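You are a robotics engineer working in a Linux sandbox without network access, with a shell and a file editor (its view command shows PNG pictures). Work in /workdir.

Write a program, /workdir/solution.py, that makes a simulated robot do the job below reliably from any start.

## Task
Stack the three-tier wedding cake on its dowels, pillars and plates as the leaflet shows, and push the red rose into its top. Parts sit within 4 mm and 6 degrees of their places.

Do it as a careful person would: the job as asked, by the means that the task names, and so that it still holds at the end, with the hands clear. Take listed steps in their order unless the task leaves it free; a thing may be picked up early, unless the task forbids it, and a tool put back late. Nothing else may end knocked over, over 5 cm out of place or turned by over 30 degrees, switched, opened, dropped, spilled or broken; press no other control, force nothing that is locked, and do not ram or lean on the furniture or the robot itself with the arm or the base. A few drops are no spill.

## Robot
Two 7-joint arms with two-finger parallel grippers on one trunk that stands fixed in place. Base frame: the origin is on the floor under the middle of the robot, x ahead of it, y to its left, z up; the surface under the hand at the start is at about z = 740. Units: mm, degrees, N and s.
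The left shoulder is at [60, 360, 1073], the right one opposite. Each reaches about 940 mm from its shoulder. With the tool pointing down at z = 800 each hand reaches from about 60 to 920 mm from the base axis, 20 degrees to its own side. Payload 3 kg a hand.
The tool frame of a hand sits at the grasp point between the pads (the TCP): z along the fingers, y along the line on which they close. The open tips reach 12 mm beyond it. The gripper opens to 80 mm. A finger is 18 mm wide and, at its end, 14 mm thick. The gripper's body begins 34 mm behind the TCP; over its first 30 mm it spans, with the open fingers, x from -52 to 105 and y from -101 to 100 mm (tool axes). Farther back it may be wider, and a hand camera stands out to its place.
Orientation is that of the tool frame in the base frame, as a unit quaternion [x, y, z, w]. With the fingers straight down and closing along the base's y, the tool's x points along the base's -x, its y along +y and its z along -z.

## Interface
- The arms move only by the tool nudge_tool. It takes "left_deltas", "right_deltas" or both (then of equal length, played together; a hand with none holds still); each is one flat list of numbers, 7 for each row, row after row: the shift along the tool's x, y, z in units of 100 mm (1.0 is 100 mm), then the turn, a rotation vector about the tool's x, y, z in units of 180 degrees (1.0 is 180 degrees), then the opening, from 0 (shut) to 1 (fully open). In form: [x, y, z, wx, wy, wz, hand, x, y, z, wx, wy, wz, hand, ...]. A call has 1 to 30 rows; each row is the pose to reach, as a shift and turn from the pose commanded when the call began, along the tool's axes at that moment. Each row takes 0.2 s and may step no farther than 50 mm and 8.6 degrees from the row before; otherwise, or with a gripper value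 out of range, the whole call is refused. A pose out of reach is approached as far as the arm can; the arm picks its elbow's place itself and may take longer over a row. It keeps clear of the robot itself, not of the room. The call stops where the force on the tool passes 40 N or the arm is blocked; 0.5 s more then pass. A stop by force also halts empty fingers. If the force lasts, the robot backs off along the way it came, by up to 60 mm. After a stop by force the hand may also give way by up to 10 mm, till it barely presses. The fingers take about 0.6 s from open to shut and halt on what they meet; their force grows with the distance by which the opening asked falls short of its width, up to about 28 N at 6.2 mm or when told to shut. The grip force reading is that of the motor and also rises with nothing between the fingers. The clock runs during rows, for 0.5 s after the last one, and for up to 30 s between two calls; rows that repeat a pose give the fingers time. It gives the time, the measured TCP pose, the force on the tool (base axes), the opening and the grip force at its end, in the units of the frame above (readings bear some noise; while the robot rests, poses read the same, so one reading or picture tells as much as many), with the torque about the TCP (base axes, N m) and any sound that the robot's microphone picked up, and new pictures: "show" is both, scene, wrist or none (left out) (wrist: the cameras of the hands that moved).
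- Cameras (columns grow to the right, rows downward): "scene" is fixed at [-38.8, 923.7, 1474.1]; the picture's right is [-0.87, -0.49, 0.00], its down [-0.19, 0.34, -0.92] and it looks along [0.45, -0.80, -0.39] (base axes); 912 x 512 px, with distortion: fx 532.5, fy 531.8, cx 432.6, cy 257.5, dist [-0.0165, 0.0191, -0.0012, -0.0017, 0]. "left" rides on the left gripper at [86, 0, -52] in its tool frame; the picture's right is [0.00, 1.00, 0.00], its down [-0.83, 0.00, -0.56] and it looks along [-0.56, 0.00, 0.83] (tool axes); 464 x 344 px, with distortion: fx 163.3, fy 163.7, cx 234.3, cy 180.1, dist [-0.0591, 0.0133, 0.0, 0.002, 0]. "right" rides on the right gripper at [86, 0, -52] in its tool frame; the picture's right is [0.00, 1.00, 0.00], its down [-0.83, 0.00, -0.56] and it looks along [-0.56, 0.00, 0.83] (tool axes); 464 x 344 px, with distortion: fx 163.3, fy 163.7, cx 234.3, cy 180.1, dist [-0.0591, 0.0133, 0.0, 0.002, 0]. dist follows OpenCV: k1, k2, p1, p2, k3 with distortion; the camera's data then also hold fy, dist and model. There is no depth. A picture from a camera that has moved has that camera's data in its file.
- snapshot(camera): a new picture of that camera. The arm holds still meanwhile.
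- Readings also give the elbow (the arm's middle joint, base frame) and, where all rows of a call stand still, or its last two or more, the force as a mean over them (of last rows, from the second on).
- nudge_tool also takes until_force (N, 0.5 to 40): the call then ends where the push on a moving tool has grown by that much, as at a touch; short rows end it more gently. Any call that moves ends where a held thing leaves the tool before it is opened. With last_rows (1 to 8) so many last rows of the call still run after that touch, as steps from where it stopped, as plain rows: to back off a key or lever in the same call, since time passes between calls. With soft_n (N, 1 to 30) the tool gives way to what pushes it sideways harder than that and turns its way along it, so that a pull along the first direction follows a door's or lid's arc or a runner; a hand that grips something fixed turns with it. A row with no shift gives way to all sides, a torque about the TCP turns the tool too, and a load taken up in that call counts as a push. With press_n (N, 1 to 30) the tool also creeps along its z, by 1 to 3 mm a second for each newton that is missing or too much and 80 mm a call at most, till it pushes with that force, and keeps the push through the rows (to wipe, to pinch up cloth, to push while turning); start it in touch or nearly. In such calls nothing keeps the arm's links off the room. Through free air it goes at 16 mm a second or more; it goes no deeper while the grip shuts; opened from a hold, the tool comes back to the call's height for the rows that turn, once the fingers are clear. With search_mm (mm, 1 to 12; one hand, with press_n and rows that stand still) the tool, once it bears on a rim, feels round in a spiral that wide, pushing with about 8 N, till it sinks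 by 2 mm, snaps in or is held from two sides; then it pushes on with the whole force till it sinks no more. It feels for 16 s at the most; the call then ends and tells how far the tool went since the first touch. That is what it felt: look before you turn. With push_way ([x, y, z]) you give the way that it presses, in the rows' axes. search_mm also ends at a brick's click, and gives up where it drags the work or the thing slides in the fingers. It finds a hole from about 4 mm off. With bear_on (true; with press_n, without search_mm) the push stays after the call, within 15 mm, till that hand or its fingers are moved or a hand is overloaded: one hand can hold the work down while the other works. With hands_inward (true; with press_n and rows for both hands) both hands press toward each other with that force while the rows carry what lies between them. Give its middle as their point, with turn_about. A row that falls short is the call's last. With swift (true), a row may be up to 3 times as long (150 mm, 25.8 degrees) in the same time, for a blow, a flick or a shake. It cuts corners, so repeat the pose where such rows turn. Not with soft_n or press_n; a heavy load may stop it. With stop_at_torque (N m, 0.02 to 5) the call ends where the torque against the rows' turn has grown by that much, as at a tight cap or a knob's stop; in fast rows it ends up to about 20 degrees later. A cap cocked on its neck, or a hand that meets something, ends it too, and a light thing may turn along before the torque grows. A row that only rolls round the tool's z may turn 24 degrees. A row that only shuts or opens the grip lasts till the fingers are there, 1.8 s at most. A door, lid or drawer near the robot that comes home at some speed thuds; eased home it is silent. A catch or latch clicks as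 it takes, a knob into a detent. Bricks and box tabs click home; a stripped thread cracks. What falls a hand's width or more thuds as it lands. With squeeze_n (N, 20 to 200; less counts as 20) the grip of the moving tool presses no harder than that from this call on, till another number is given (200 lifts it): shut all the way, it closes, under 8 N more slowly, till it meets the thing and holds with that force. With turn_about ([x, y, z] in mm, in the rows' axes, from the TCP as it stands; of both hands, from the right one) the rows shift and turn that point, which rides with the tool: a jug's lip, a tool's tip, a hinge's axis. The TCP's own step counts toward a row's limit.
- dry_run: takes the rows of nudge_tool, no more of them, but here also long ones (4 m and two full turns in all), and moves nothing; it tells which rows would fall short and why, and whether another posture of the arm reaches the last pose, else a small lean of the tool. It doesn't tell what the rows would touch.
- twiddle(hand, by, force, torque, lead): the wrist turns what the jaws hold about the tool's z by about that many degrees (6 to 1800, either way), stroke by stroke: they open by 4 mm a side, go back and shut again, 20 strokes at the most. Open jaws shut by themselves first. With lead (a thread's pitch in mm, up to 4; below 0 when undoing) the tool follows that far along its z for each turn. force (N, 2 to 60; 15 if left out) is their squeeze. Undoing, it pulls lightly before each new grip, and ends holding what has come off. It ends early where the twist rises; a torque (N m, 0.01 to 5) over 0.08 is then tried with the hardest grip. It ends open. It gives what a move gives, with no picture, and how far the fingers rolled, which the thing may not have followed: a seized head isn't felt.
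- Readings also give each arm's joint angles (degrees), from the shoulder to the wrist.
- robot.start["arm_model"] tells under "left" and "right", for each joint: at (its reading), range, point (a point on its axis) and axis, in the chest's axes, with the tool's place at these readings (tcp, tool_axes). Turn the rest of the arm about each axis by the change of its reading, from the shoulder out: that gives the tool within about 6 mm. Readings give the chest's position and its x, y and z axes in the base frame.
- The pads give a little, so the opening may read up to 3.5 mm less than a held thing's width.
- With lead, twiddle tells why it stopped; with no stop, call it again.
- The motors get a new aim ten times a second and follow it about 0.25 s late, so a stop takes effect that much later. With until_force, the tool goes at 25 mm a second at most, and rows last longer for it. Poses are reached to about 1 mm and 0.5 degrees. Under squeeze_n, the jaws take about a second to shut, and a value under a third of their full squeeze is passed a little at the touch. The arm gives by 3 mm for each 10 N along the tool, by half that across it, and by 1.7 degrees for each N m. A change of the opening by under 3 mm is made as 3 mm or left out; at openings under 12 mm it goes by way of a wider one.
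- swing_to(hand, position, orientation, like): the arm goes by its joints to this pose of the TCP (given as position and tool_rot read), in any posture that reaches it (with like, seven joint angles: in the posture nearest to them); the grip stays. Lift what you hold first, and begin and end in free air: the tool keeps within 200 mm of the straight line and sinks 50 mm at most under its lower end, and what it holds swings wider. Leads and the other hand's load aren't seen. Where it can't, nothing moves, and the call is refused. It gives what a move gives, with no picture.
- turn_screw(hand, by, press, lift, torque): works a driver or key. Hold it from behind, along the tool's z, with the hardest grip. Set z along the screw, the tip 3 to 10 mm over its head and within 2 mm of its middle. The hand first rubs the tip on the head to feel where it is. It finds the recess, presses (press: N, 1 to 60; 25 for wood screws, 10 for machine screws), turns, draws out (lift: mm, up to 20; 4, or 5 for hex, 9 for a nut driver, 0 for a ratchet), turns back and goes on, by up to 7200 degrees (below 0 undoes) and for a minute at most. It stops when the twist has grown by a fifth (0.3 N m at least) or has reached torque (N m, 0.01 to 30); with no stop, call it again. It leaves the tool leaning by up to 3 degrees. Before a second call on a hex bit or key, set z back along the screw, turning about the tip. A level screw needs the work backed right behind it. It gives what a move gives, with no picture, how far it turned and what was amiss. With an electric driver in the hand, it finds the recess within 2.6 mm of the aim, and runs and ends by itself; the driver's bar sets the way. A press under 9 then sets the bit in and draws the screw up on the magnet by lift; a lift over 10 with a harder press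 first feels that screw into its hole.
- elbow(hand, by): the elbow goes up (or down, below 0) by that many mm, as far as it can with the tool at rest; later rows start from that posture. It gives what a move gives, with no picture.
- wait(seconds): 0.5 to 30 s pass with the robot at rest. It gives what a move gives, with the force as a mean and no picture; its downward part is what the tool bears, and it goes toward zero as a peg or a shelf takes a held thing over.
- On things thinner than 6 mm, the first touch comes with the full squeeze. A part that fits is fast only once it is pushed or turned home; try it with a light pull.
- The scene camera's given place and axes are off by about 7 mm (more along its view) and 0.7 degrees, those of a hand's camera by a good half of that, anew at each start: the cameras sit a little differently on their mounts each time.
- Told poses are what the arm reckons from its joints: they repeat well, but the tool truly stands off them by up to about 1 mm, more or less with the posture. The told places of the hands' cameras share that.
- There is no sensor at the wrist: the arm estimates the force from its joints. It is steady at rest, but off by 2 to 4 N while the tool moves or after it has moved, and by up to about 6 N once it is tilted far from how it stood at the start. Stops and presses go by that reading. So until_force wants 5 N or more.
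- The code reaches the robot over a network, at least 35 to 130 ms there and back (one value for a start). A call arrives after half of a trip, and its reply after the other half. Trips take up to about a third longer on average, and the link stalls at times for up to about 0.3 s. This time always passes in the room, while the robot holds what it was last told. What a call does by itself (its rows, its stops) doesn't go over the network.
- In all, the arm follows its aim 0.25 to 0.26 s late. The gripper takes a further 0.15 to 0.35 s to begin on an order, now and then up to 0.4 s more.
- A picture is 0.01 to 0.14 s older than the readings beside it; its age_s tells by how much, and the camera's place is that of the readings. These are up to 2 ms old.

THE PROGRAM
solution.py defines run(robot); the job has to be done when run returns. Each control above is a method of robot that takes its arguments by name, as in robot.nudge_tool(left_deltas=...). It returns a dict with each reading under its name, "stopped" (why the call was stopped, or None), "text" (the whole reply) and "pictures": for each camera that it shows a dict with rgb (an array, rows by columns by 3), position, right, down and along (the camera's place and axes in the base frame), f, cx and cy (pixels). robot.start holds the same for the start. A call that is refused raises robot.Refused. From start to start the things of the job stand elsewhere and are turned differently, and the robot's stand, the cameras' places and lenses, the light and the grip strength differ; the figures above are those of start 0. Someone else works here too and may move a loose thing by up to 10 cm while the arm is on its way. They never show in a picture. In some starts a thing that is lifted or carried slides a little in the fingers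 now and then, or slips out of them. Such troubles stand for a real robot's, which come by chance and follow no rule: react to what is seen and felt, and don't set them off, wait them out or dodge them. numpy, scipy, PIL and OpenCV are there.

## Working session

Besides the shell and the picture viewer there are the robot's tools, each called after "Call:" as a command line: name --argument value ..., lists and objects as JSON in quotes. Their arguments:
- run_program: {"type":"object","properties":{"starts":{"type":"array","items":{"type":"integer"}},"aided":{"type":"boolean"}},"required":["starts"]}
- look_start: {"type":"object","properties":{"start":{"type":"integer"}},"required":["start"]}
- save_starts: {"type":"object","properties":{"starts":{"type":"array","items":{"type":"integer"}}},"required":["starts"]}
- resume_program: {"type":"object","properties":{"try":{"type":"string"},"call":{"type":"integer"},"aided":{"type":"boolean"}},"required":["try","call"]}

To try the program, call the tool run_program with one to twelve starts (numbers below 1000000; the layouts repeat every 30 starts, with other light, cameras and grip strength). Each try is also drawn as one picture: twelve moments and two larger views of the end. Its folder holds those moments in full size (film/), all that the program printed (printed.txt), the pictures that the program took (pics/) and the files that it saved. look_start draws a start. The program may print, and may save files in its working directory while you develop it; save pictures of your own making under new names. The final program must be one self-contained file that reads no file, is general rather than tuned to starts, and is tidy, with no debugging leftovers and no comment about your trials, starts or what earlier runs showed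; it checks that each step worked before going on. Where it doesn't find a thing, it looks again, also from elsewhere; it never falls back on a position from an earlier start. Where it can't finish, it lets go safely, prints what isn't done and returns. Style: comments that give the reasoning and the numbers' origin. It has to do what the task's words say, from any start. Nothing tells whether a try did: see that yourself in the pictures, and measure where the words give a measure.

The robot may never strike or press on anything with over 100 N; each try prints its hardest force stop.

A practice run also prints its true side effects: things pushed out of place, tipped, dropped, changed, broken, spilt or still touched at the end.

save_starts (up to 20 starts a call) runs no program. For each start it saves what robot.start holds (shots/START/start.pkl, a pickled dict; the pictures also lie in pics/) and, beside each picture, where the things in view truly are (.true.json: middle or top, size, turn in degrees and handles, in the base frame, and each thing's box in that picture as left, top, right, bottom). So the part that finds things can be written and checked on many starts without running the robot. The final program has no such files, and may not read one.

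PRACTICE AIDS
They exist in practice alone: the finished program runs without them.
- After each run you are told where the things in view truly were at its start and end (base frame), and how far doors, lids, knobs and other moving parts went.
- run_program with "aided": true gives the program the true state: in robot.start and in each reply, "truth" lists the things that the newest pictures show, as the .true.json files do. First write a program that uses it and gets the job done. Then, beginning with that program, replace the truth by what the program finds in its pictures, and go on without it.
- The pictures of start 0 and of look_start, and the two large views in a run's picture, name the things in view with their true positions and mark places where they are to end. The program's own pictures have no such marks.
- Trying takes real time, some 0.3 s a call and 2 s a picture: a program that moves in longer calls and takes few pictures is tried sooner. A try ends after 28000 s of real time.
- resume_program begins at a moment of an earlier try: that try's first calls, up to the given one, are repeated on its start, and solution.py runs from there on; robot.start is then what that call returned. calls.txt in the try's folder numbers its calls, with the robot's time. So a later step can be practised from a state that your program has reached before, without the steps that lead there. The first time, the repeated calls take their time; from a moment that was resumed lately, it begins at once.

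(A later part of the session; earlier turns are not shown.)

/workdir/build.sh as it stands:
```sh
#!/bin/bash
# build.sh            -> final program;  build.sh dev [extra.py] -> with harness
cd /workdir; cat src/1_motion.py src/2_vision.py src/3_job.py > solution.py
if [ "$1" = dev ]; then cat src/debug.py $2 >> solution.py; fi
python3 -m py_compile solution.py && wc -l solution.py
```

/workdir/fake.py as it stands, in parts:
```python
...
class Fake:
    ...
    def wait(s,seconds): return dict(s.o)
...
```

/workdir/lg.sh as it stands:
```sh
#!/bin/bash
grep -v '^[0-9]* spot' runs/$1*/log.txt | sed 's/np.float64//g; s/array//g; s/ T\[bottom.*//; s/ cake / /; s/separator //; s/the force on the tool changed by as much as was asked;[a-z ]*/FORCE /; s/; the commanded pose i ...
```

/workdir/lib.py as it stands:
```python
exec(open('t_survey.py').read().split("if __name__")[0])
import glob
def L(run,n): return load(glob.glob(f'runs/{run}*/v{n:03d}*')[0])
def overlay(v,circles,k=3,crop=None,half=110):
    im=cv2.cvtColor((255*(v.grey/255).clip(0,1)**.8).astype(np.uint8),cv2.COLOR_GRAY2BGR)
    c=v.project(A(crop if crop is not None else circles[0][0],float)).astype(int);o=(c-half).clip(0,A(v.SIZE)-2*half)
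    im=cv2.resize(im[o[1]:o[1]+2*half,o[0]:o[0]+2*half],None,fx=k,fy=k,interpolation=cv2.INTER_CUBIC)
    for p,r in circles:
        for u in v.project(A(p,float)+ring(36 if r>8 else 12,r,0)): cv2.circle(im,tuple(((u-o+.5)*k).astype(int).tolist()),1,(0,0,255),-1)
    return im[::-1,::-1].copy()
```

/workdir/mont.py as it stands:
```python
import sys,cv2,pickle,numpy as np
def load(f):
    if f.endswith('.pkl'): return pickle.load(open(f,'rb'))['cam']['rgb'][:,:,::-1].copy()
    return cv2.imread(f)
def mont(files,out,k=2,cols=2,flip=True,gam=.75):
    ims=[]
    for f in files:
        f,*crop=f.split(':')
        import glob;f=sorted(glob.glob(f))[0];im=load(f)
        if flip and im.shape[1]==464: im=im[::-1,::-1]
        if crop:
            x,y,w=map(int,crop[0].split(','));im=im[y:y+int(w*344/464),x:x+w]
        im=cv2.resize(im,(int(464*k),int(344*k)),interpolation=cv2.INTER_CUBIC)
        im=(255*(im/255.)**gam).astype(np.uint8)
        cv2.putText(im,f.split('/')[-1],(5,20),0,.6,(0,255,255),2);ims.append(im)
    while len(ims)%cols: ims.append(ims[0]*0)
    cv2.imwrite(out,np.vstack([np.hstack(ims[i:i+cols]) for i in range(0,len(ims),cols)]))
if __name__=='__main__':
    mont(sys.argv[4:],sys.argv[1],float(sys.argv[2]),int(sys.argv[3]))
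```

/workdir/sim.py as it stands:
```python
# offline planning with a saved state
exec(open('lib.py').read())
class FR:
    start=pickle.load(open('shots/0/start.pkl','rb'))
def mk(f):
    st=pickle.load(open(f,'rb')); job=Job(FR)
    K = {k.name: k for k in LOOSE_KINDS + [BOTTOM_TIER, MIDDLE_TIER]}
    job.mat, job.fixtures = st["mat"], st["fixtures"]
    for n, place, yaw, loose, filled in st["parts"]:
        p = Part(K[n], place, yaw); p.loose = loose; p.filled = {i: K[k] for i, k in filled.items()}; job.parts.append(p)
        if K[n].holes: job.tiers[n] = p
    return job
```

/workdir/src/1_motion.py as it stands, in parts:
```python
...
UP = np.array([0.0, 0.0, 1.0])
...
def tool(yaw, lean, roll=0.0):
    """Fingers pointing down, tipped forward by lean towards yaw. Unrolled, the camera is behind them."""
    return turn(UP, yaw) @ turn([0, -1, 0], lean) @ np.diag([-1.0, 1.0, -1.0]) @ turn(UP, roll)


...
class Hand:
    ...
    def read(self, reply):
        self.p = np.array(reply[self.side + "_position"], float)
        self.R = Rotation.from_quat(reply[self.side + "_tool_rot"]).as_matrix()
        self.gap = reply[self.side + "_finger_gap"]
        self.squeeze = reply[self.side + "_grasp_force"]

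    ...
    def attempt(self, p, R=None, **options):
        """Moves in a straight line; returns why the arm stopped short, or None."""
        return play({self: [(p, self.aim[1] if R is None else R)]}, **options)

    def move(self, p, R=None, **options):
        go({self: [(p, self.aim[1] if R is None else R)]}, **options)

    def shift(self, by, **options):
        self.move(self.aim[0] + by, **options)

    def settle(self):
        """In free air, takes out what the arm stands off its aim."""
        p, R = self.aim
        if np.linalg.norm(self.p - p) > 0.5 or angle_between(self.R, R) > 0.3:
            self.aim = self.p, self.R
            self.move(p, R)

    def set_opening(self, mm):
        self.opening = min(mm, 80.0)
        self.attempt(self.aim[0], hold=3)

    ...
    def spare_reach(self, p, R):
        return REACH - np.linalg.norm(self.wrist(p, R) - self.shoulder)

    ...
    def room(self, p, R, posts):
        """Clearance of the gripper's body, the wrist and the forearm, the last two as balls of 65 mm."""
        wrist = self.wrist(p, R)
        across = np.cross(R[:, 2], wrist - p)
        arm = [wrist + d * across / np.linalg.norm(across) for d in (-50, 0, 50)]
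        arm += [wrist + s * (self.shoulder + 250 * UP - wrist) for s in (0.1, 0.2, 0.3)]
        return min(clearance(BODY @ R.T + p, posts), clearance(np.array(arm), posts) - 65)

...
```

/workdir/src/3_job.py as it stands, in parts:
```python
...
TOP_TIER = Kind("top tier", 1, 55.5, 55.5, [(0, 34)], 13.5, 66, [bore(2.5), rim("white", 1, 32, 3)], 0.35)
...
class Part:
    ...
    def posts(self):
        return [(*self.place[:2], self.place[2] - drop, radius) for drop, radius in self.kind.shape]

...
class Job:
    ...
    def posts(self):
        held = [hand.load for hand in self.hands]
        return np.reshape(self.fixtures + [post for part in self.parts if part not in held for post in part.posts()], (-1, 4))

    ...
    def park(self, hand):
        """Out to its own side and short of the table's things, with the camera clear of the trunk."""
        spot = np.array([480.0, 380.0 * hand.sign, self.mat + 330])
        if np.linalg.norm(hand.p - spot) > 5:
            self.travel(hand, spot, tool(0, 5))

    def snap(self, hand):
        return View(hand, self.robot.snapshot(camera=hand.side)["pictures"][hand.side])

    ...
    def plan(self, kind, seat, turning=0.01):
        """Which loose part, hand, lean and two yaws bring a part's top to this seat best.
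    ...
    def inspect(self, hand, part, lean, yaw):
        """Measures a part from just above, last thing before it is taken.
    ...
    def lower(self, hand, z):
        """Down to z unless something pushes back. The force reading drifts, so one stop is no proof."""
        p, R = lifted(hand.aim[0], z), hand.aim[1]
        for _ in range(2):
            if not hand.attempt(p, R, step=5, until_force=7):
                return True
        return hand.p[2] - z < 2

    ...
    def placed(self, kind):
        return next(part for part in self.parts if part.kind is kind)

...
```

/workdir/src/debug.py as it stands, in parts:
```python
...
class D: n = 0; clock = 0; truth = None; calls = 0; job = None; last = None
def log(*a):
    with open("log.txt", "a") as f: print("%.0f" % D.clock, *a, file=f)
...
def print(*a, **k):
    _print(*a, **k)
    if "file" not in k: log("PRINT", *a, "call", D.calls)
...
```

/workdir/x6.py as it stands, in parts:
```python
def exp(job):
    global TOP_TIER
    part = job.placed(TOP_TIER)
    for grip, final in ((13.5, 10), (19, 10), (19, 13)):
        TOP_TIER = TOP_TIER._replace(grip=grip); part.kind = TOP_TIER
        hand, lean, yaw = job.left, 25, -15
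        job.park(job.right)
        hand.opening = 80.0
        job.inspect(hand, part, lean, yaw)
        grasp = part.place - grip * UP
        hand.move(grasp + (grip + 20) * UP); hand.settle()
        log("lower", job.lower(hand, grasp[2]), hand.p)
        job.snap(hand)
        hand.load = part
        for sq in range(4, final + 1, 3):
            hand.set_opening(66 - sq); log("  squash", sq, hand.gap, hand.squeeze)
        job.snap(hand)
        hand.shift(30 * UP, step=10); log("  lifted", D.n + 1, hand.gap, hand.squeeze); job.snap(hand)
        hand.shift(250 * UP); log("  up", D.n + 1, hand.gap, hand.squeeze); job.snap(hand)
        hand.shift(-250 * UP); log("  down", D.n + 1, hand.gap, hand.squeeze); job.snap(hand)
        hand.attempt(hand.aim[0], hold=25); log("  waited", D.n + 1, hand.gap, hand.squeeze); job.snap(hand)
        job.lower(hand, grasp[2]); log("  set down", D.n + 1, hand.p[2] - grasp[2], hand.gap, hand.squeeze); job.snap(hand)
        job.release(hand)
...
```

Call:
run_program --starts '[17,16]' --aided true

```text
start 17: the program ran to its end; ended at 134 s after 99 calls; force stops 0; side effects: none; picture: runs/037_start17/film.png
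truly, at the start (base frame, mm): bottom cake tier middle [795.0, 50.0, 796.0], turned -90.0 degrees; long cake dowel middle [630.0, -115.0, 814.0], turned -90.0 degrees; long cake pillar middle [697.0, -115.0, 780.0], turned -90.0 degrees; long cake dowel middle [630.0, -163.0, 814.0], turned -90.0 degrees; long cake pillar middle [697.0, -177.0, 780.0], turned -90.0 degrees; long cake dowel middle [630.0, -211.0, 814.0], turned -90.0 degrees; long cake pillar middle [697.0, -239.0, 780.0], turned -90.0 degrees; long cake dowel middle [630.0, -259.0, 814.0], turned -90.0 degrees; long cake pillar middle [697.0, -301.0, 780.0], turned -90.0 degrees; large separator plate middle [830.0, -255.0, 765.0], turned -90.0 degrees; middle cake tier middle [700.0, 320.0, 808.0], turned -90.0 degrees; short cake dowel middle [780.0, -115.0, 797.0], turned -90.0 degrees; short cake pillar middle [630.0, 110.0, 772.0], turned -90.0 degrees; short cake dowel middle [830.0, -115.0, 797.0], turned -90.0 degrees; short cake pillar middle [630.0, 50.0, 772.0], turned -90.0 degrees; short cake dowel middle [880.0, -115.0, 797.0], turned -90.0 degrees
truly, at the end (base frame, mm): bottom cake tier middle [795.0, 50.0, 796.0], turned -90.0 degrees; long cake dowel middle [630.0, -115.0, 814.0], turned -90.0 degrees; long cake pillar middle [697.0, -115.0, 780.0], turned -90.0 degrees; long cake dowel middle [630.0, -163.0, 814.0], turned -90.0 degrees; long cake pillar middle [697.0, -177.0, 780.0], turned -90.0 degrees; long cake dowel middle [630.0, -211.0, 814.0], turned -90.0 degrees; long cake pillar middle [697.0, -239.0, 780.0], turned -90.0 degrees; long cake dowel middle [630.0, -259.0, 814.0], turned -90.0 degrees; long cake pillar middle [697.0, -301.0, 780.0], turned -90.0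 degrees; large separator plate middle [830.0, -255.0, 765.0], turned -90.0 degrees; middle cake tier middle [698.0, 320.0, 808.0], turned -91.0 degrees; short cake dowel middle [780.0, -115.0, 797.0], turned -90.0 degrees; short cake pillar middle [630.0, 110.0, 772.0], turned -90.0 degrees; short cake dowel middle [830.0, -115.0, 797.0], turned -90.0 degrees; short cake pillar middle [630.0, 50.0, 772.0], turned -90.0 degrees; short cake dowel middle [880.0, -115.0, 797.0], turned -90.0 degrees
Done: survey
Done: exp

start 16: the program ran to its end; ended at 58 s after 36 calls; force stops 0; side effects: none; picture: runs/037_start16/film.png
truly, at the start (base frame, mm): bottom cake tier middle [795.0, 50.0, 796.0], turned -90.0 degrees; long cake dowel middle [630.0, -115.0, 814.0], turned -90.0 degrees; long cake pillar middle [697.0, -115.0, 780.0], turned -90.0 degrees; long cake dowel middle [630.0, -163.0, 814.0], turned -90.0 degrees; long cake pillar middle [697.0, -177.0, 780.0], turned -90.0 degrees; long cake dowel middle [630.0, -211.0, 814.0], turned -90.0 degrees; long cake pillar middle [697.0, -239.0, 780.0], turned -90.0 degrees; long cake dowel middle [630.0, -259.0, 814.0], turned -90.0 degrees; long cake pillar middle [697.0, -301.0, 780.0], turned -90.0 degrees; large separator plate middle [830.0, -255.0, 765.0], turned -90.0 degrees; middle cake tier middle [700.0, 320.0, 808.0], turned -90.0 degrees; short cake dowel middle [780.0, -115.0, 797.0], turned -90.0 degrees; short cake pillar middle [630.0, 110.0, 772.0], turned -90.0 degrees; short cake dowel middle [830.0, -115.0, 797.0], turned -90.0 degrees; short cake pillar middle [630.0, 50.0, 772.0], turned -90.0 degrees; short cake dowel middle [880.0, -115.0, 797.0], turned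 -90.0 degrees
truly, at the end (base frame, mm): bottom cake tier middle [795.0, 50.0, 796.0], turned -90.0 degrees; long cake dowel middle [630.0, -115.0, 814.0], turned -90.0 degrees; long cake pillar middle [697.0, -115.0, 780.0], turned -90.0 degrees; long cake dowel middle [630.0, -163.0, 814.0], turned -90.0 degrees; long cake pillar middle [697.0, -177.0, 780.0], turned -90.0 degrees; long cake dowel middle [630.0, -211.0, 814.0], turned -90.0 degrees; long cake pillar middle [697.0, -239.0, 780.0], turned -90.0 degrees; long cake dowel middle [630.0, -259.0, 814.0], turned -90.0 degrees; long cake pillar middle [697.0, -301.0, 780.0], turned -90.0 degrees; large separator plate middle [830.0, -255.0, 765.0], turned -90.0 degrees; middle cake tier middle [699.0, 320.0, 808.0], turned -90.0 degrees; short cake dowel middle [780.0, -115.0, 797.0], turned -90.0 degrees; short cake pillar middle [630.0, 110.0, 772.0], turned -90.0 degrees; short cake dowel middle [830.0, -115.0, 797.0], turned -90.0 degrees; short cake pillar middle [630.0, 50.0, 772.0], turned -90.0 degrees; short cake dowel middle [880.0, -115.0, 797.0], turned -90.0 degrees
Done: survey
Gave up: the left arm fell short. Not done: exp.
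```

```bash
cd /workdir; ./lg.sh 037_start17; ./lg.sh 037_start16 | tail -5; ls runs/037_start17/v0[1-3]*|xargs -n1 basename|tr '\n' ' '; python3 mont.py v/a.png 0.8 5 $(for n in 11 12 13 15 16 20 21 22 24 25 29 30 31 33 34; do echo "runs/037_start17/v0$n*:130,60,220"; done)
```

```text
12 calib left True [ 3.3  1.5 -5.9  0.   0.2 -0.3] [(([794.8,  49.5, 841.2]), (135.0)), (([699.7, 319.6, 843.7]), (120.0))]
27 calib right True [ 3.8  0.2  4.7 -0.3 -0.7  0.3] [(([794.6,  48.8, 841.3]), (134.9)), (([699.9, 318.4, 843.2]), (120.0))]
27 PRINT Done: survey call 18
42   v10 inspect [864.6 239.5 805.5] d [ 0.6 -0.5  0. ] fit 0.82 
46   stop ['lower'] row 2 (left hand): FORCE [-1.7, 0.5, 3.0] [0.8, -0.4, 1.3]
46   stop ['lower'] row 2 (left hand): FORCE [-1.1, -2.2, -0.2] [1.0, -1.3, 0.8]
46   lower stopped at [865.  239.4 826.2] goal 792.0
46 lower False [865.  239.4 826.2]
48   squash 4 61.9 0.0
49   squash 7 59.1 0.1
50   squash 10 56.0 0.0
52   lifted 13 56.0 0.1
54   up 14 56.0 0.1
56   down 15 56.0 0.0
62   waited 16 56.0 0.1
64   stop ['lower'] row 7 (left hand): FORCE [-2.4, -0.6, -0.1] [2.7, 0.1, 1.5]
65   stop ['lower'] row 3 (left hand): FORCE [-3.8, -0.9, 0.7] [1.9, 0.5, 0.9]
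65   lower stopped at [864.2 239.8 830.9] goal 792.0
65   set down 17 38.939765246137654 56.0 0.1
73   v19 inspect [865.1 239.2 805.5] d [ 0.5 -0.3  0. ] fit 0.80 
76   stop ['lower'] row 2 (left hand): FORCE [-2.7, -1.1, 2.9] [3.6, -0.5, -0.4]
77   stop ['lower'] row 2 (left hand): FORCE [-1.9, -0.4, 3.0] [3.4, -0.1, 0.0]
77   lower stopped at [865.6 239.2 825.4] goal 786.5
77 lower False [865.6 239.2 825.4]
79   squash 4 61.9 0.1
80   squash 7 59.1 0.0
81   squash 10 56.0 0.2
82   lifted 22 56.0 0.2
84   up 23 56.0 0.0
87   down 24 56.0 0.0
92   waited 25 56.0 0.1
94   stop ['lower'] row 7 (left hand): FORCE [-4.8, 0.3, -1.4] [1.9, 0.8, 0.4]
95   stop ['lower'] row 3 (left hand): FORCE [-2.6, 0.2, 0.0] [1.1, 1.2, 0.7]
95   lower stopped at [864.6 239.2 830.4] goal 786.5
95   set down 26 43.939765246137654 56.0 0.0
103   v28 inspect [865.  239.3 805.5] d [-0.1  0.2  0. ] fit 0.80 
106   stop ['lower'] row 3 (left hand): FORCE [-1.0, -1.3, 2.2] [1.3, -0.8, 0.3]
107   stop ['lower'] row 2 (left hand): FORCE [-3.8, 0.6, 2.6] [1.3, -0.4, -0.1]
107   lower stopped at [865.  239.3 826.2] goal 786.5
107 lower False [865.  239.3 826.2]
109   squash 4 61.9 0.1
110   squash 7 59.1 0.0
112   squash 10 56.0 0.1
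113   squash 13 52.8 0.0
114   lifted 31 52.8 0.0
116   up 32 52.8 0.0
118   down 33 52.8 0.0
124   waited 34 52.8 0.1
126   stop ['lower'] row 7 (left hand): FORCE [-2.4, 0.4, -1.0] [-0.5, -0.2, 1.3]
127   stop ['lower'] row 2 (left hand): FORCE [-1.9, -0.9, -0.4] [-0.3, 0.5, 1.4]
127   lower stopped at [864.3 239.4 829.6] goal 786.5
127   set down 35 43.1397652461377 52.8 0.1
130 PRINT Done: exp call 98
134 end cpu 11 calls 99 pics 35
51   squash 10 56.0 0.0
53   lifted 13 56.0 0.0
55   SHORT ['go', 'move', 'shift'] [(([ 855.6,  242.1, 1105.7]), ([-6.7,  2.4, -0.3]), (1.3), ([ 4, 34,  6, 73,  0, 47, -7]))] 
55 PRINT Gave up: the left arm fell short. Not done: exp. call 35
58 end cpu 10 calls 36 pics 13
v010_inspect.pkl v011_exp.pkl v012_exp.pkl v013_exp.pkl v014_exp.pkl v015_exp.pkl v016_exp.pkl v017_exp.pkl v018_inspect.pkl v019_inspect.pkl v020_exp.pkl v021_exp.pkl v022_exp.pkl v023_exp.pkl v024_exp.pkl v025_exp.pkl v026_exp.pkl v027_inspect.pkl v028_inspect.pkl v029_exp.pkl v030_exp.pkl v031_exp.pkl v032_exp.pkl v033_exp.pkl v034_exp.pkl v035_exp.pkl 
```

View /workdir/v/a.png

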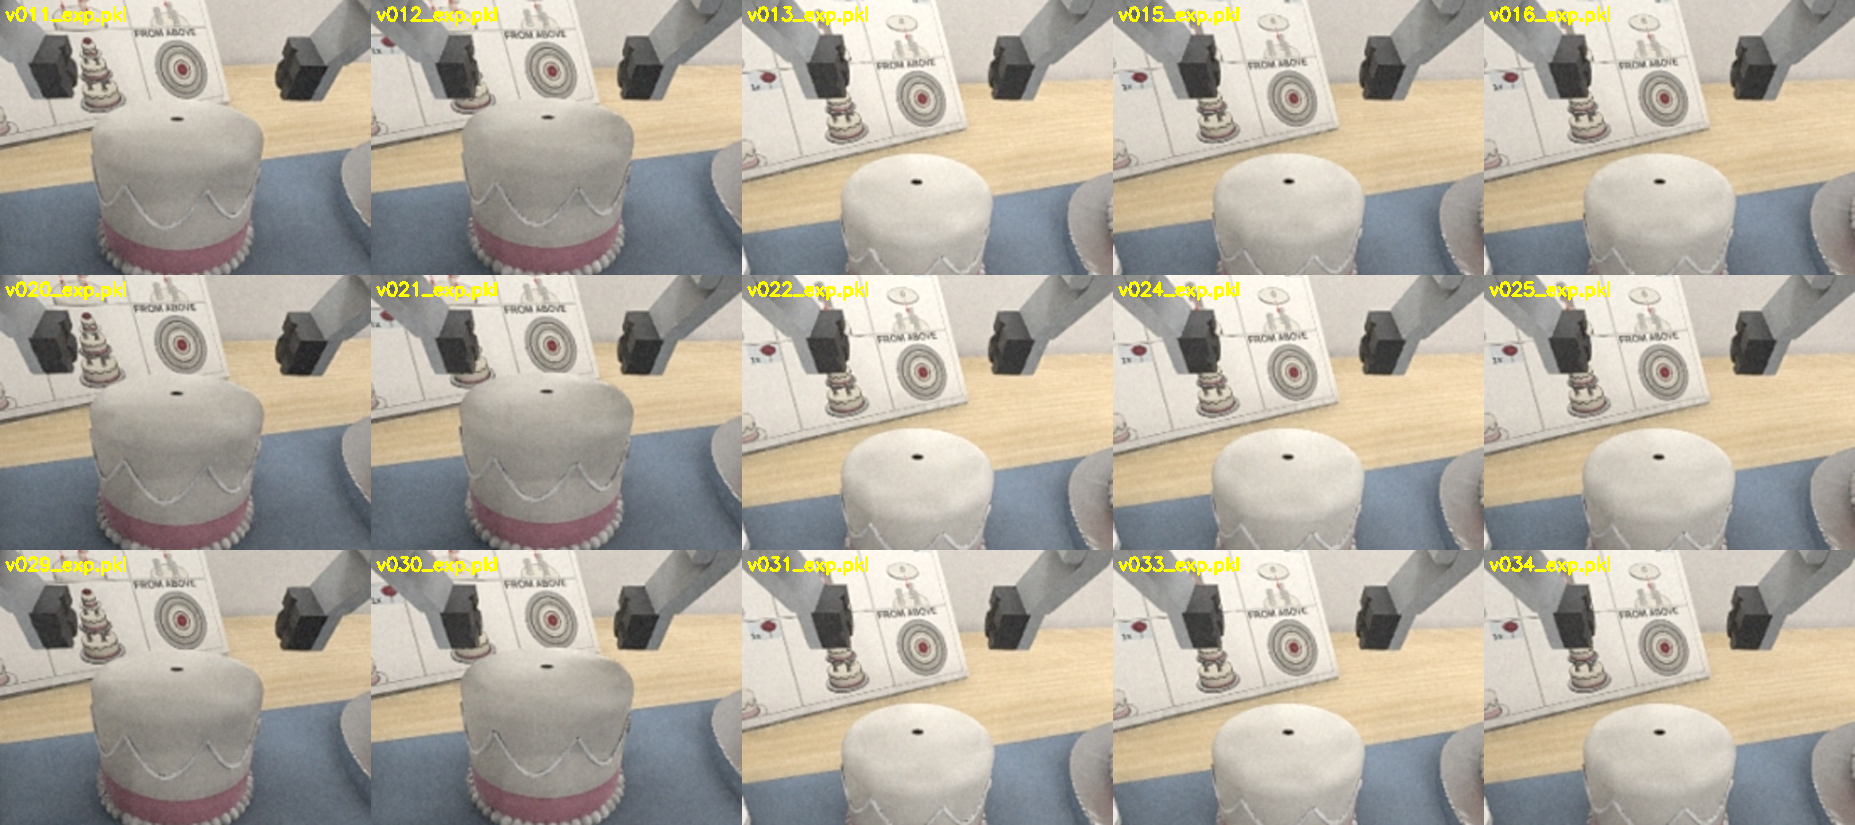

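```bash
cd /workdir; cat > t1.py <<'E'
exec(open('sim.py').read())
job=mk('runs/036_start17/state_survey_of_the_table.pkl')
part=job.placed(TOP_TIER)
for lean in (15,20,25,30):
  for g in (13.5,19):
    p=part.place-g*UP; hand=job.left;posts=job.posts()
    print(lean,g,[(y,round(hand.room(p,tool(y,lean),posts)),round(hand.spare_reach(p,tool(y,lean)))) for y in range(-60,61,15)])
print(job.plan(TOP_TIER,part.place,0.2)[1:])
E
python3 t1.py; ls runs | tail -30 | tr '\n' ' '; grep -l "top tier" runs/0[23]*/log.txt | head -30 | tr '\n' ' '; grep -h "Done" runs/032_start9/log.txt; for r in 033 034 035; do grep -h "picked\|carried\|lower st" runs/$r*/log.txt|head -5; done
```

```text
15 13.5 [(-60, -22, 12), (-45, -8, 21), (-30, -6, 26), (-15, -9, 29), (0, -1, 29), (15, 14, 26), (30, 6, 20), (45, -13, 11), (60, -26, -1)]
15 19 [(-60, -22, 11), (-45, -8, 20), (-30, -6, 26), (-15, -9, 29), (0, -1, 28), (15, 9, 25), (30, 6, 19), (45, -13, 10), (60, -26, -1)]
20 13.5 [(-60, -20, 20), (-45, -10, 31), (-30, -9, 38), (-15, -12, 42), (0, -3, 42), (15, 10, 38), (30, 9, 30), (45, -10, 18), (60, -24, 4)]
20 19 [(-60, -20, 19), (-45, -10, 30), (-30, -9, 37), (-15, -12, 41), (0, -3, 41), (15, 6, 37), (30, 6, 29), (45, -10, 17), (60, -24, 3)]
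25 13.5 [(-60, -18, 27), (-45, -11, 40), (-30, -11, 49), (-15, -13, 53), (0, -4, 52), (15, 6, 48), (30, 9, 39), (45, -11, 25), (60, -23, 7)]
25 19 [(-60, -18, 26), (-45, -11, 39), (-30, -11, 48), (-15, -13, 52), (0, -4, 51), (15, 3, 47), (30, 3, 38), (45, -11, 24), (60, -23, 6)]
30 13.5 [(-60, -16, 33), (-45, -12, 48), (-30, -11, 57), (-15, -14, 62), (0, -4, 61), (15, 3, 56), (30, 5, 46), (45, -12, 30), (60, -21, 10)]
30 19 [(-60, -16, 32), (-45, -12, 47), (-30, -11, 56), (-15, -14, 60), (0, -4, 60), (15, 0, 55), (30, 1, 45), (45, -12, 29), (60, -21, 9)]
[<__main__.Hand object at 0x7f5e691978c0>, 25, np.float64(22.5), np.float64(22.5)]
025_start7 025_start8 026_start8 027_start8 028_start8 029_start8 030_start8 031_start10 031_start11 031_start12 031_start9 032_start11 032_start12 032_start13 032_start9 033_start9 034_start9 035_start9 036_start14 036_start15 036_start16 036_start17 036_start18 036_start19 036_start20 036_start21 036_start22 036_start7 037_start16 037_start17 runs/025_start7/log.txt runs/025_start8/log.txt runs/027_start8/log.txt runs/031_start10/log.txt runs/031_start11/log.txt runs/031_start12/log.txt runs/031_start9/log.txt runs/032_start11/log.txt runs/032_start12/log.txt runs/032_start13/log.txt runs/032_start9/log.txt runs/036_start14/log.txt runs/036_start15/log.txt runs/036_start16/log.txt runs/036_start17/log.txt runs/036_start18/log.txt runs/036_start19/log.txt runs/036_start20/log.txt runs/036_start21/log.txt runs/036_start22/log.txt runs/036_start7/log.txt runs/037_start16/log.txt runs/037_start17/log.txt 27 PRINT Done: survey of the table call 18
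151 PRINT Done: long dowels call 97
279 PRINT Done: long pillars call 186
311 PRINT Done: large plate call 210
383 PRINT Done: middle tier call 256
467 PRINT Done: short dowels call 316
561 PRINT Done: short pillars call 385
594 PRINT Done: small plate call 409
634 PRINT Done: top tier call 436
651   picked gap 43.9 F 35.5 q [  22   29  -11  118  136    2 -130]
658   carried [ 797.2   51.3 1150.6] gap 43.9 F 34.7 q [ 40  39 -17  64  15  44  -8]
650   picked gap 43.9 F 34.3 q [  23   29  -12  119  137    3 -129]
657   carried [ 797.5   49.7 1150.3] gap 43.4 F 33.1 q [ 39  39 -16  64  15  43  -8]
675   lower stopped at [ 797.1   53.9 1112.5] goal 1099.4
651   picked gap 43.9 F 35.5 q [  24   29  -12  119  138    3 -130]
657   carried [ 796.7   50.  1150.5] gap 43.9 F 34.9 q [ 40  39 -18  64  16  44  -8]
676   lower stopped at [ 797.7   52.5 1105.2] goal 1099.4
```

```bash
cd /workdir; sed -i 's/job.left, 25, -15/job.left, 22, 22.5/; s/hand.shift(250 \* UP)/hand.shift(150 * UP)/; s/hand.shift(-250 \* UP)/hand.shift(-150 * UP)/' x6.py; ./build.sh dev x6.py
```

```text
1180 solution.py
```

Call:
run_program --starts '[17,16]' --aided true

```text
start 17: the program ran to its end; ended at 137 s after 95 calls; force stops 0; side effects: top tier broken; picture: runs/038_start17/film.png
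truly, at the start (base frame, mm): bottom cake tier middle [795.0, 50.0, 796.0], turned -90.0 degrees; long cake dowel middle [630.0, -115.0, 814.0], turned -90.0 degrees; long cake pillar middle [697.0, -115.0, 780.0], turned -90.0 degrees; long cake dowel middle [630.0, -163.0, 814.0], turned -90.0 degrees; long cake pillar middle [697.0, -177.0, 780.0], turned -90.0 degrees; long cake dowel middle [630.0, -211.0, 814.0], turned -90.0 degrees; long cake pillar middle [697.0, -239.0, 780.0], turned -90.0 degrees; long cake dowel middle [630.0, -259.0, 814.0], turned -90.0 degrees; long cake pillar middle [697.0, -301.0, 780.0], turned -90.0 degrees; large separator plate middle [830.0, -255.0, 765.0], turned -90.0 degrees; middle cake tier middle [700.0, 320.0, 808.0], turned -90.0 degrees; short cake dowel middle [780.0, -115.0, 797.0], turned -90.0 degrees; short cake pillar middle [630.0, 110.0, 772.0], turned -90.0 degrees; short cake dowel middle [830.0, -115.0, 797.0], turned -90.0 degrees; short cake pillar middle [630.0, 50.0, 772.0], turned -90.0 degrees; short cake dowel middle [880.0, -115.0, 797.0], turned -90.0 degrees
truly, at the end (base frame, mm): bottom cake tier middle [795.0, 50.0, 796.0], turned -90.0 degrees; long cake dowel middle [630.0, -115.0, 814.0], turned -90.0 degrees; long cake pillar middle [697.0, -115.0, 780.0], turned -90.0 degrees; long cake dowel middle [630.0, -163.0, 814.0], turned -90.0 degrees; long cake pillar middle [697.0, -177.0, 780.0], turned -90.0 degrees; long cake dowel middle [630.0, -211.0, 814.0], turned -90.0 degrees; long cake pillar middle [697.0, -239.0, 780.0], turned -90.0 degrees; long cake dowel middle [630.0, -259.0, 814.0], turned -90.0 degrees; long cake pillar middle [697.0, -301.0, 780.0], turned -90.0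 degrees; large separator plate middle [830.0, -255.0, 765.0], turned -90.0 degrees; middle cake tier middle [700.0, 320.0, 808.0], turned -90.0 degrees; short cake dowel middle [780.0, -115.0, 797.0], turned -90.0 degrees; short cake pillar middle [630.0, 110.0, 772.0], turned -90.0 degrees; short cake dowel middle [830.0, -115.0, 797.0], turned -90.0 degrees; short cake pillar middle [630.0, 50.0, 772.0], turned -90.0 degrees; short cake dowel middle [880.0, -115.0, 797.0], turned -90.0 degrees
Done: survey
Done: exp

start 16: the program ran to its end; ended at 133 s after 92 calls; force stops 0; side effects: none; picture: runs/038_start16/film.png
truly, at the start (base frame, mm): bottom cake tier middle [795.0, 50.0, 796.0], turned -90.0 degrees; long cake dowel middle [630.0, -115.0, 814.0], turned -90.0 degrees; long cake pillar middle [697.0, -115.0, 780.0], turned -90.0 degrees; long cake dowel middle [630.0, -163.0, 814.0], turned -90.0 degrees; long cake pillar middle [697.0, -177.0, 780.0], turned -90.0 degrees; long cake dowel middle [630.0, -211.0, 814.0], turned -90.0 degrees; long cake pillar middle [697.0, -239.0, 780.0], turned -90.0 degrees; long cake dowel middle [630.0, -259.0, 814.0], turned -90.0 degrees; long cake pillar middle [697.0, -301.0, 780.0], turned -90.0 degrees; large separator plate middle [830.0, -255.0, 765.0], turned -90.0 degrees; middle cake tier middle [700.0, 320.0, 808.0], turned -90.0 degrees; short cake dowel middle [780.0, -115.0, 797.0], turned -90.0 degrees; short cake pillar middle [630.0, 110.0, 772.0], turned -90.0 degrees; short cake dowel middle [830.0, -115.0, 797.0], turned -90.0 degrees; short cake pillar middle [630.0, 50.0, 772.0], turned -90.0 degrees; short cake dowel middle [880.0, -115.0, 797.0], turned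 -90.0 degrees
truly, at the end (base frame, mm): bottom cake tier middle [795.0, 50.0, 796.0], turned -90.0 degrees; long cake dowel middle [630.0, -115.0, 814.0], turned -90.0 degrees; long cake pillar middle [697.0, -115.0, 780.0], turned -90.0 degrees; long cake dowel middle [630.0, -163.0, 814.0], turned -90.0 degrees; long cake pillar middle [697.0, -177.0, 780.0], turned -90.0 degrees; long cake dowel middle [630.0, -211.0, 814.0], turned -90.0 degrees; long cake pillar middle [697.0, -239.0, 780.0], turned -90.0 degrees; long cake dowel middle [630.0, -259.0, 814.0], turned -90.0 degrees; long cake pillar middle [697.0, -301.0, 780.0], turned -90.0 degrees; large separator plate middle [830.0, -255.0, 765.0], turned -90.0 degrees; middle cake tier middle [700.0, 320.0, 808.0], turned -90.0 degrees; short cake dowel middle [780.0, -115.0, 797.0], turned -90.0 degrees; short cake pillar middle [630.0, 110.0, 772.0], turned -90.0 degrees; short cake dowel middle [830.0, -115.0, 797.0], turned -90.0 degrees; short cake pillar middle [630.0, 50.0, 772.0], turned -90.0 degrees; short cake dowel middle [880.0, -115.0, 797.0], turned -90.0 degrees
Done: survey
Done: exp
```

```bash
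cd /workdir; ./lg.sh 038_start17; ./lg.sh 038_start16 | tail -n +4; python3 mont.py v/a.png 0.7 5 $(for n in 11 12 13 15 16 20 21 22 24 25 29 30 31 33 34; do echo "runs/038_start17/v0$n*:130,60,220"; done)
```

```text
12 calib left True [ 3.3  1.6 -5.9  0.   0.2 -0.3] [(([794.6,  49.5, 841.3]), (135.0)), (([699.8, 319.5, 843.6]), (120.0))]
28 calib right True [ 3.8  0.3  4.7 -0.3 -0.7  0.3] [(([794.8,  48.8, 841.2]), (134.9)), (([700.2, 319.9, 842.4]), (120.0))]
28 PRINT Done: survey call 18
45   v10 inspect [865.1 239.5 805. ] d [ 1.1 -0.5  0. ] fit 0.89 
50 lower True [864.8 239.3 791. ]
52   stop ['set_opening'] row 2 (left hand): the held thing left the tool  [-1.6, -2.3, 0.2] [0.0, -1.3, 1.2]
52   squash 4 54.6 9.4
53   stop ['set_opening'] row 3 (left hand): the held thing left the tool  [-2.4, -2.4, -0.1] [0.1, -1.3, 1.1]
53   squash 7 52.1 12.6
54   squash 10 56.3 3.0
55   lifted 13 56.3 2.9
57   up 14 56.3 2.8
59   down 15 56.3 2.2
64   waited 16 56.3 2.9
67   stop ['lower'] row 8 (left hand): FORCE [-2.0, 0.3, 0.2] [1.6, -0.1, 1.1]
68   set down 17 1.2695879189750485 56.3 3.5
76   v19 inspect [865.1 239.7 805. ] d [0.  0.2 0. ] fit 0.90 
80 lower True [865.7 239.4 787.4]
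82   stop ['set_opening'] row 3 (left hand): the held thing left the tool  [-2.4, 0.5, 1.3] [2.6, -0.4, 0.4]
82   squash 4 61.9 1.0
83   stop ['set_opening'] row 3 (left hand): the held thing left the tool  [-2.5, 0.9, 0.3] [2.5, -0.4, 0.3]
83   squash 7 58.4 2.6
84   stop ['set_opening'] row 3 (left hand): the held thing left the tool  [-2.5, 0.0, -0.4] [2.5, -0.4, 0.3]
84   squash 10 49.0 12.9
86   lifted 22 56.3 1.9
87   up 23 56.3 2.0
89   down 24 56.3 2.1
94   waited 25 56.3 2.0
97   stop ['lower'] row 8 (left hand): FORCE [-3.3, -0.7, 1.2] [2.6, 0.5, 1.9]
98   set down 26 2.469587918975094 56.3 3.0
107   v28 inspect [865.6 239.3 805. ] d [ 0.5 -0.3  0. ] fit 0.90 
111 lower True [865.4 239.7 786.5]
113   squash 4 61.9 0.3
114   stop ['set_opening'] row 3 (left hand): the held thing left the tool  [-0.3, -1.8, -0.8] [1.6, 1.0, 1.1]
114   squash 7 51.1 8.6
115   stop ['set_opening'] row 3 (left hand): the held thing left the tool  [-3.3, -0.8, -1.7] [1.7, 1.0, 1.2]
115   squash 10 49.0 11.7
116   stop ['set_opening'] row 3 (left hand): the held thing left the tool  [-2.7, -0.3, -0.6] [1.7, 1.0, 1.2]
116   squash 13 51.4 5.7
118   lifted 31 51.4 5.0
119   up 32 51.4 4.8
121   down 33 51.4 5.3
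126   waited 34 51.4 4.3
129   stop ['lower'] row 8 (left hand): FORCE [-0.9, 0.2, -0.1] [-0.3, 0.4, 1.4]
130   set down 35 0.969587918975094 51.4 5.4
133 PRINT Done: exp call 94
137 end cpu 13 calls 95 pics 35
44   v10 inspect [864.  240.5 805.7] d [0.  0.5 0. ] fit 0.90 
47 lower True [863.7 241.3 792.6]
49   squash 4 62.3 1.4
50   stop ['set_opening'] row 3 (left hand): the held thing left the tool  [0.6, -0.7, 2.5] [0.5, 0.2, -2.3]
50   squash 7 59.0 3.2
52   squash 10 57.1 4.1
53   lifted 13 57.1 4.1
55   up 14 57.1 4.3
56   down 15 57.1 3.8
62   waited 16 57.1 5.0
64   stop ['lower'] row 8 (left hand): FORCE [0.8, 0.1, -0.2] [-0.1, -1.2, -0.3]
66   set down 17 0.9621018275498727 57.1 4.4
74   v19 inspect [863.6 241.  805.7] d [-0.4  0.5  0. ] fit 0.90 
79 lower True [863.8 240.5 786.9]
80   squash 4 62.3 1.5
81   stop ['set_opening'] row 3 (left hand): the held thing left the tool  [-0.4, 0.6, 0.5] [-0.1, -0.2, 0.0]
81   squash 7 59.0 3.1
83   squash 10 57.1 4.3
84   lifted 22 57.1 4.7
86   up 23 57.1 4.2
88   down 24 57.1 4.0
93   waited 25 57.1 4.5
96   set down 26 0.86210182754985 57.1 4.2
104   v28 inspect [863.9 241.2 805.7] d [0.3 0.2 0. ] fit 0.90 
108 lower True [864.3 241.3 787. ]
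109   squash 4 62.3 1.5
111   stop ['set_opening'] row 3 (left hand): the held thing left the tool  [-0.2, -0.8, 2.5] [-0.2, -0.6, 0.4]
111   squash 7 59.0 3.3
112   squash 10 57.1 4.8
113   squash 13 53.8 7.3
115   lifted 31 53.8 6.9
116   up 32 53.8 7.3
118   down 33 53.8 7.7
124   waited 34 53.8 7.7
126   set down 35 0.6621018275498045 53.8 7.1
129 PRINT Done: exp call 91
133 end cpu 12 calls 92 pics 35
```

View /workdir/v/a.png

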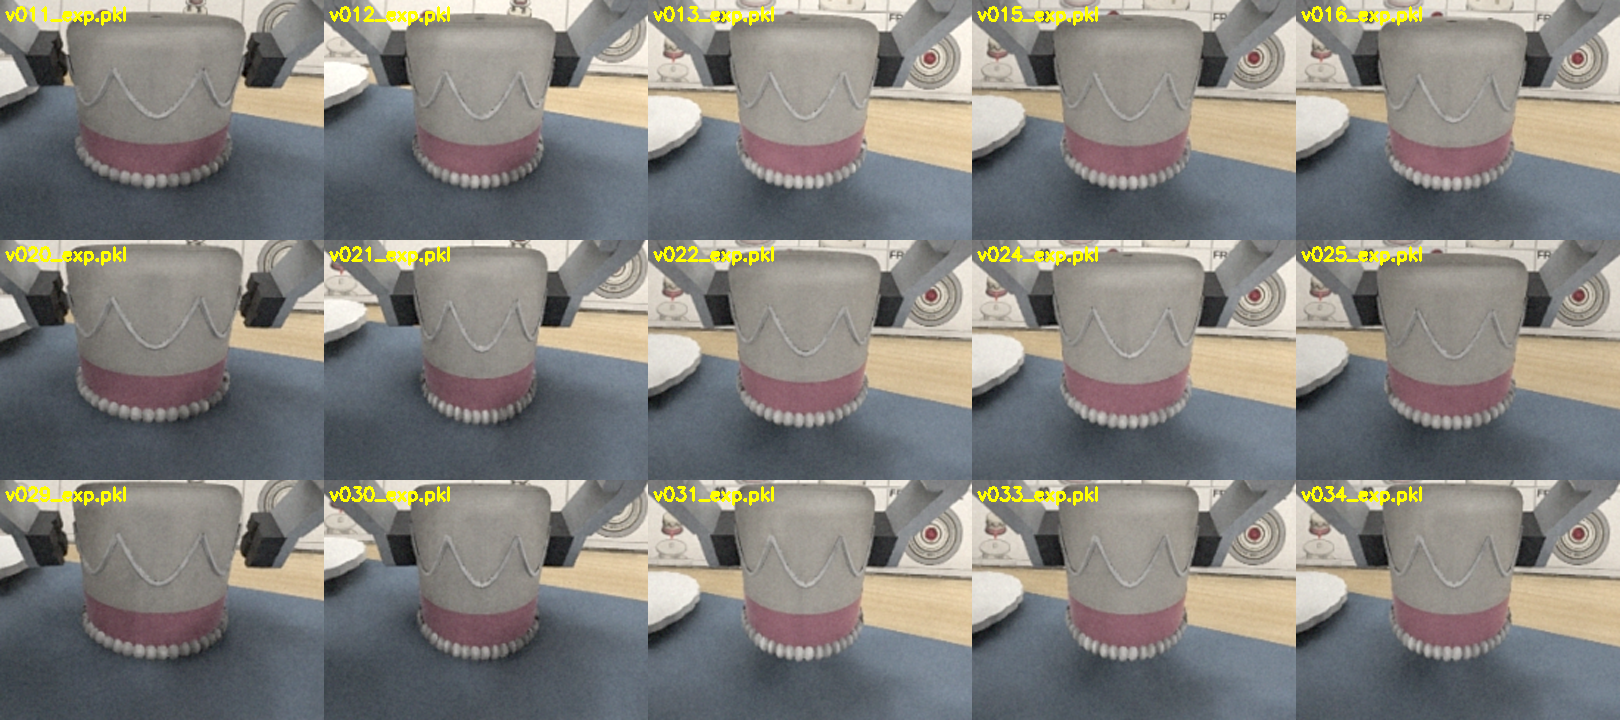

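```bash
cd /workdir; for r in runs/036_start* runs/032_start*; do echo -n "$r: "; grep picked $r/log.txt | awk '{printf "%s ", $6}'; echo; done; ls old; grep -l "squash\|set_opening" runs/0[01]*/solution.py runs/02*/solution.py | wc -l; grep -h -B1 -A8 "is TOP_TIER" runs/025_start7/solution.py runs/027_start8/solution.py runs/031_start9/solution.py | head -50
```

```text
runs/036_start14: 27.4 28.2 28.4 28.2 28.0 27.8 28.0 27.7 27.6 27.4 27.7 27.7 28.1 28.3 28.0 28.0 4.4 27.7 
runs/036_start15: 41.1 41.3 41.1 40.8 40.5 41.3 41.0 40.8 41.3 41.2 40.9 41.3 40.1 41.7 40.5 41.1 5.1 41.0 
runs/036_start16: 42.1 42.1 42.0 41.9 41.7 42.4 41.6 41.8 41.5 42.1 41.6 41.5 41.9 41.9 42.5 42.0 5.4 42.4 
runs/036_start17: 41.4 40.7 41.1 41.2 40.6 41.5 41.6 41.1 40.9 41.3 41.1 41.0 41.2 41.1 41.0 41.5 2.3 
runs/036_start18: 22.4 22.9 23.0 22.6 23.0 22.9 22.9 23.2 23.2 22.8 23.3 22.8 22.8 23.0 23.1 22.8 4.3 22.6 
runs/036_start19: 34.0 34.2 34.0 34.1 33.3 33.4 34.8 33.9 33.6 33.7 33.7 33.9 34.3 33.9 34.1 34.6 4.8 34.4 
runs/036_start20: 40.9 41.6 41.1 40.8 41.4 41.3 40.9 40.9 41.2 40.7 40.8 41.0 40.7 41.5 40.8 41.1 4.8 40.9 
runs/036_start21: 31.9 32.1 32.0 32.5 31.7 32.0 32.2 31.9 31.6 31.7 32.5 31.7 32.0 32.0 31.8 32.0 5.0 31.7 
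runs/036_start22: 44.3 43.7 44.2 44.0 43.6 43.8 44.3 43.8 44.2 43.8 44.2 43.8 44.7 44.2 44.5 44.0 4.8 44.3 
runs/036_start7: 37.9 38.0 38.5 38.0 37.6 38.1 37.7 38.2 38.1 38.1 38.2 38.3 37.7 38.3 37.9 37.5 4.5 37.4 
runs/032_start11: 41.3 40.6 40.8 40.6 41.2 41.7 41.3 40.5 40.4 41.0 41.2 41.2 41.2 41.6 41.0 41.2 4.3 40.4 
runs/032_start12: 29.8 30.1 29.3 29.9 30.3 30.0 30.6 29.6 30.2 30.2 29.7 29.7 29.8 30.2 29.9 30.3 4.1 30.6 
runs/032_start13: 37.9 38.2 37.9 38.3 37.9 38.4 38.4 37.9 38.1 37.5 38.5 38.0 38.1 38.2 38.1 
runs/032_start9: 34.6 34.8 34.3 35.5 35.4 35.2 34.8 35.3 34.7 34.7 34.4 35.1 34.8 35.2 35.8 34.6 7.0 34.7 
cal0.py
chk.py
ex1.py
ex2.py
ex3.py
ex4.py
ex5.py
ex6.py
ex7.py
lib0.py
meas.py
reach.py
tmp.py
tri.py
22
        hand.load, self.way_back = part, lambda: self.put_back(hand, grasp, tool(yaw, lean))
        if kind is TOP_TIER:
            # Cake dents from 7 N on. It gives by 3 mm for each N, and 3.5 N carry this tier.
            for opening in range(kind.width - 4, kind.width - 14, -3):
                if hand.squeeze < 3.5:
                    hand.set_opening(opening)
        else:
            hand.set_opening(0)
        if not self.holds(hand):
            raise Setback("the fingers closed on nothing")
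--
        hand.load, self.way_back = part, lambda: self.put_back(hand, grasp, tool(yaw, lean))
        if kind is TOP_TIER:
            # Cake dents from 7 N on. It gives by 3 mm for each N, and 3.5 N carry this tier.
            for opening in range(kind.width - 4, kind.width - 14, -3):
                if hand.squeeze < 3.5:
                    hand.set_opening(opening)
        else:
            hand.set_opening(0)
        if not self.holds(hand):
            raise Setback("the fingers closed on nothing")
--
        hand.load, self.way_back = part, lambda: self.put_back(hand, grasp, tool(yaw, lean))
        if kind is TOP_TIER:
            # Cake dents from 7 N on. It gives by 3 mm for each N, and 3.5 N carry this tier.
            for opening in range(kind.width - 4, kind.width - 14, -3):
                if hand.squeeze < 3.5:
                    hand.set_opening(opening)
        else:
            hand.set_opening(0)
        if not self.holds(hand):
            raise Setback("the fingers closed on nothing")
```

```bash
cd /workdir; cat > x6.py <<'E'
def exp(job):
    global TOP_TIER
    part = job.placed(TOP_TIER)
    grip = 16
    TOP_TIER = TOP_TIER._replace(grip=grip); part.kind = TOP_TIER
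    hand, lean, yaw = job.left, 22, 22.5
    job.park(job.right)
    hand.opening = 80.0
    job.inspect(hand, part, lean, yaw)
    grasp = part.place - grip * UP
    hand.move(grasp + (grip + 20) * UP); hand.settle()
    log("lower", job.lower(hand, grasp[2]), hand.p)
    job.snap(hand)
    for seq in [(56,)] * 4 + [(69, 56)] * 4 + [(62, 59, 56)] * 3 + [(56,)]:
        out = []
        for mm in seq:
            hand.opening = mm; t = D.clock
            s = hand.attempt(hand.aim[0], hold=1)
            out.append((mm, hand.gap, hand.squeeze, bool(s), round(D.clock - t, 1)))
        o = job.robot.wait(seconds=0.7); out.append(("w", o["left_finger_gap"], o["left_grasp_force"]))
        s = hand.attempt(hand.aim[0] + 15 * UP, step=10); out.append(("lift", hand.gap, hand.squeeze, bool(s)))
        hand.attempt(grasp, step=10)
        log(out)
        hand.set_opening(80)
    job.snap(hand)
    hand.shift(80 * UP)
def CUSTOM(job): return [("survey", job.persist, job.survey), ("exp", exp, job)]
E
./build.sh dev x6.py
```

```text
1183 solution.py
```

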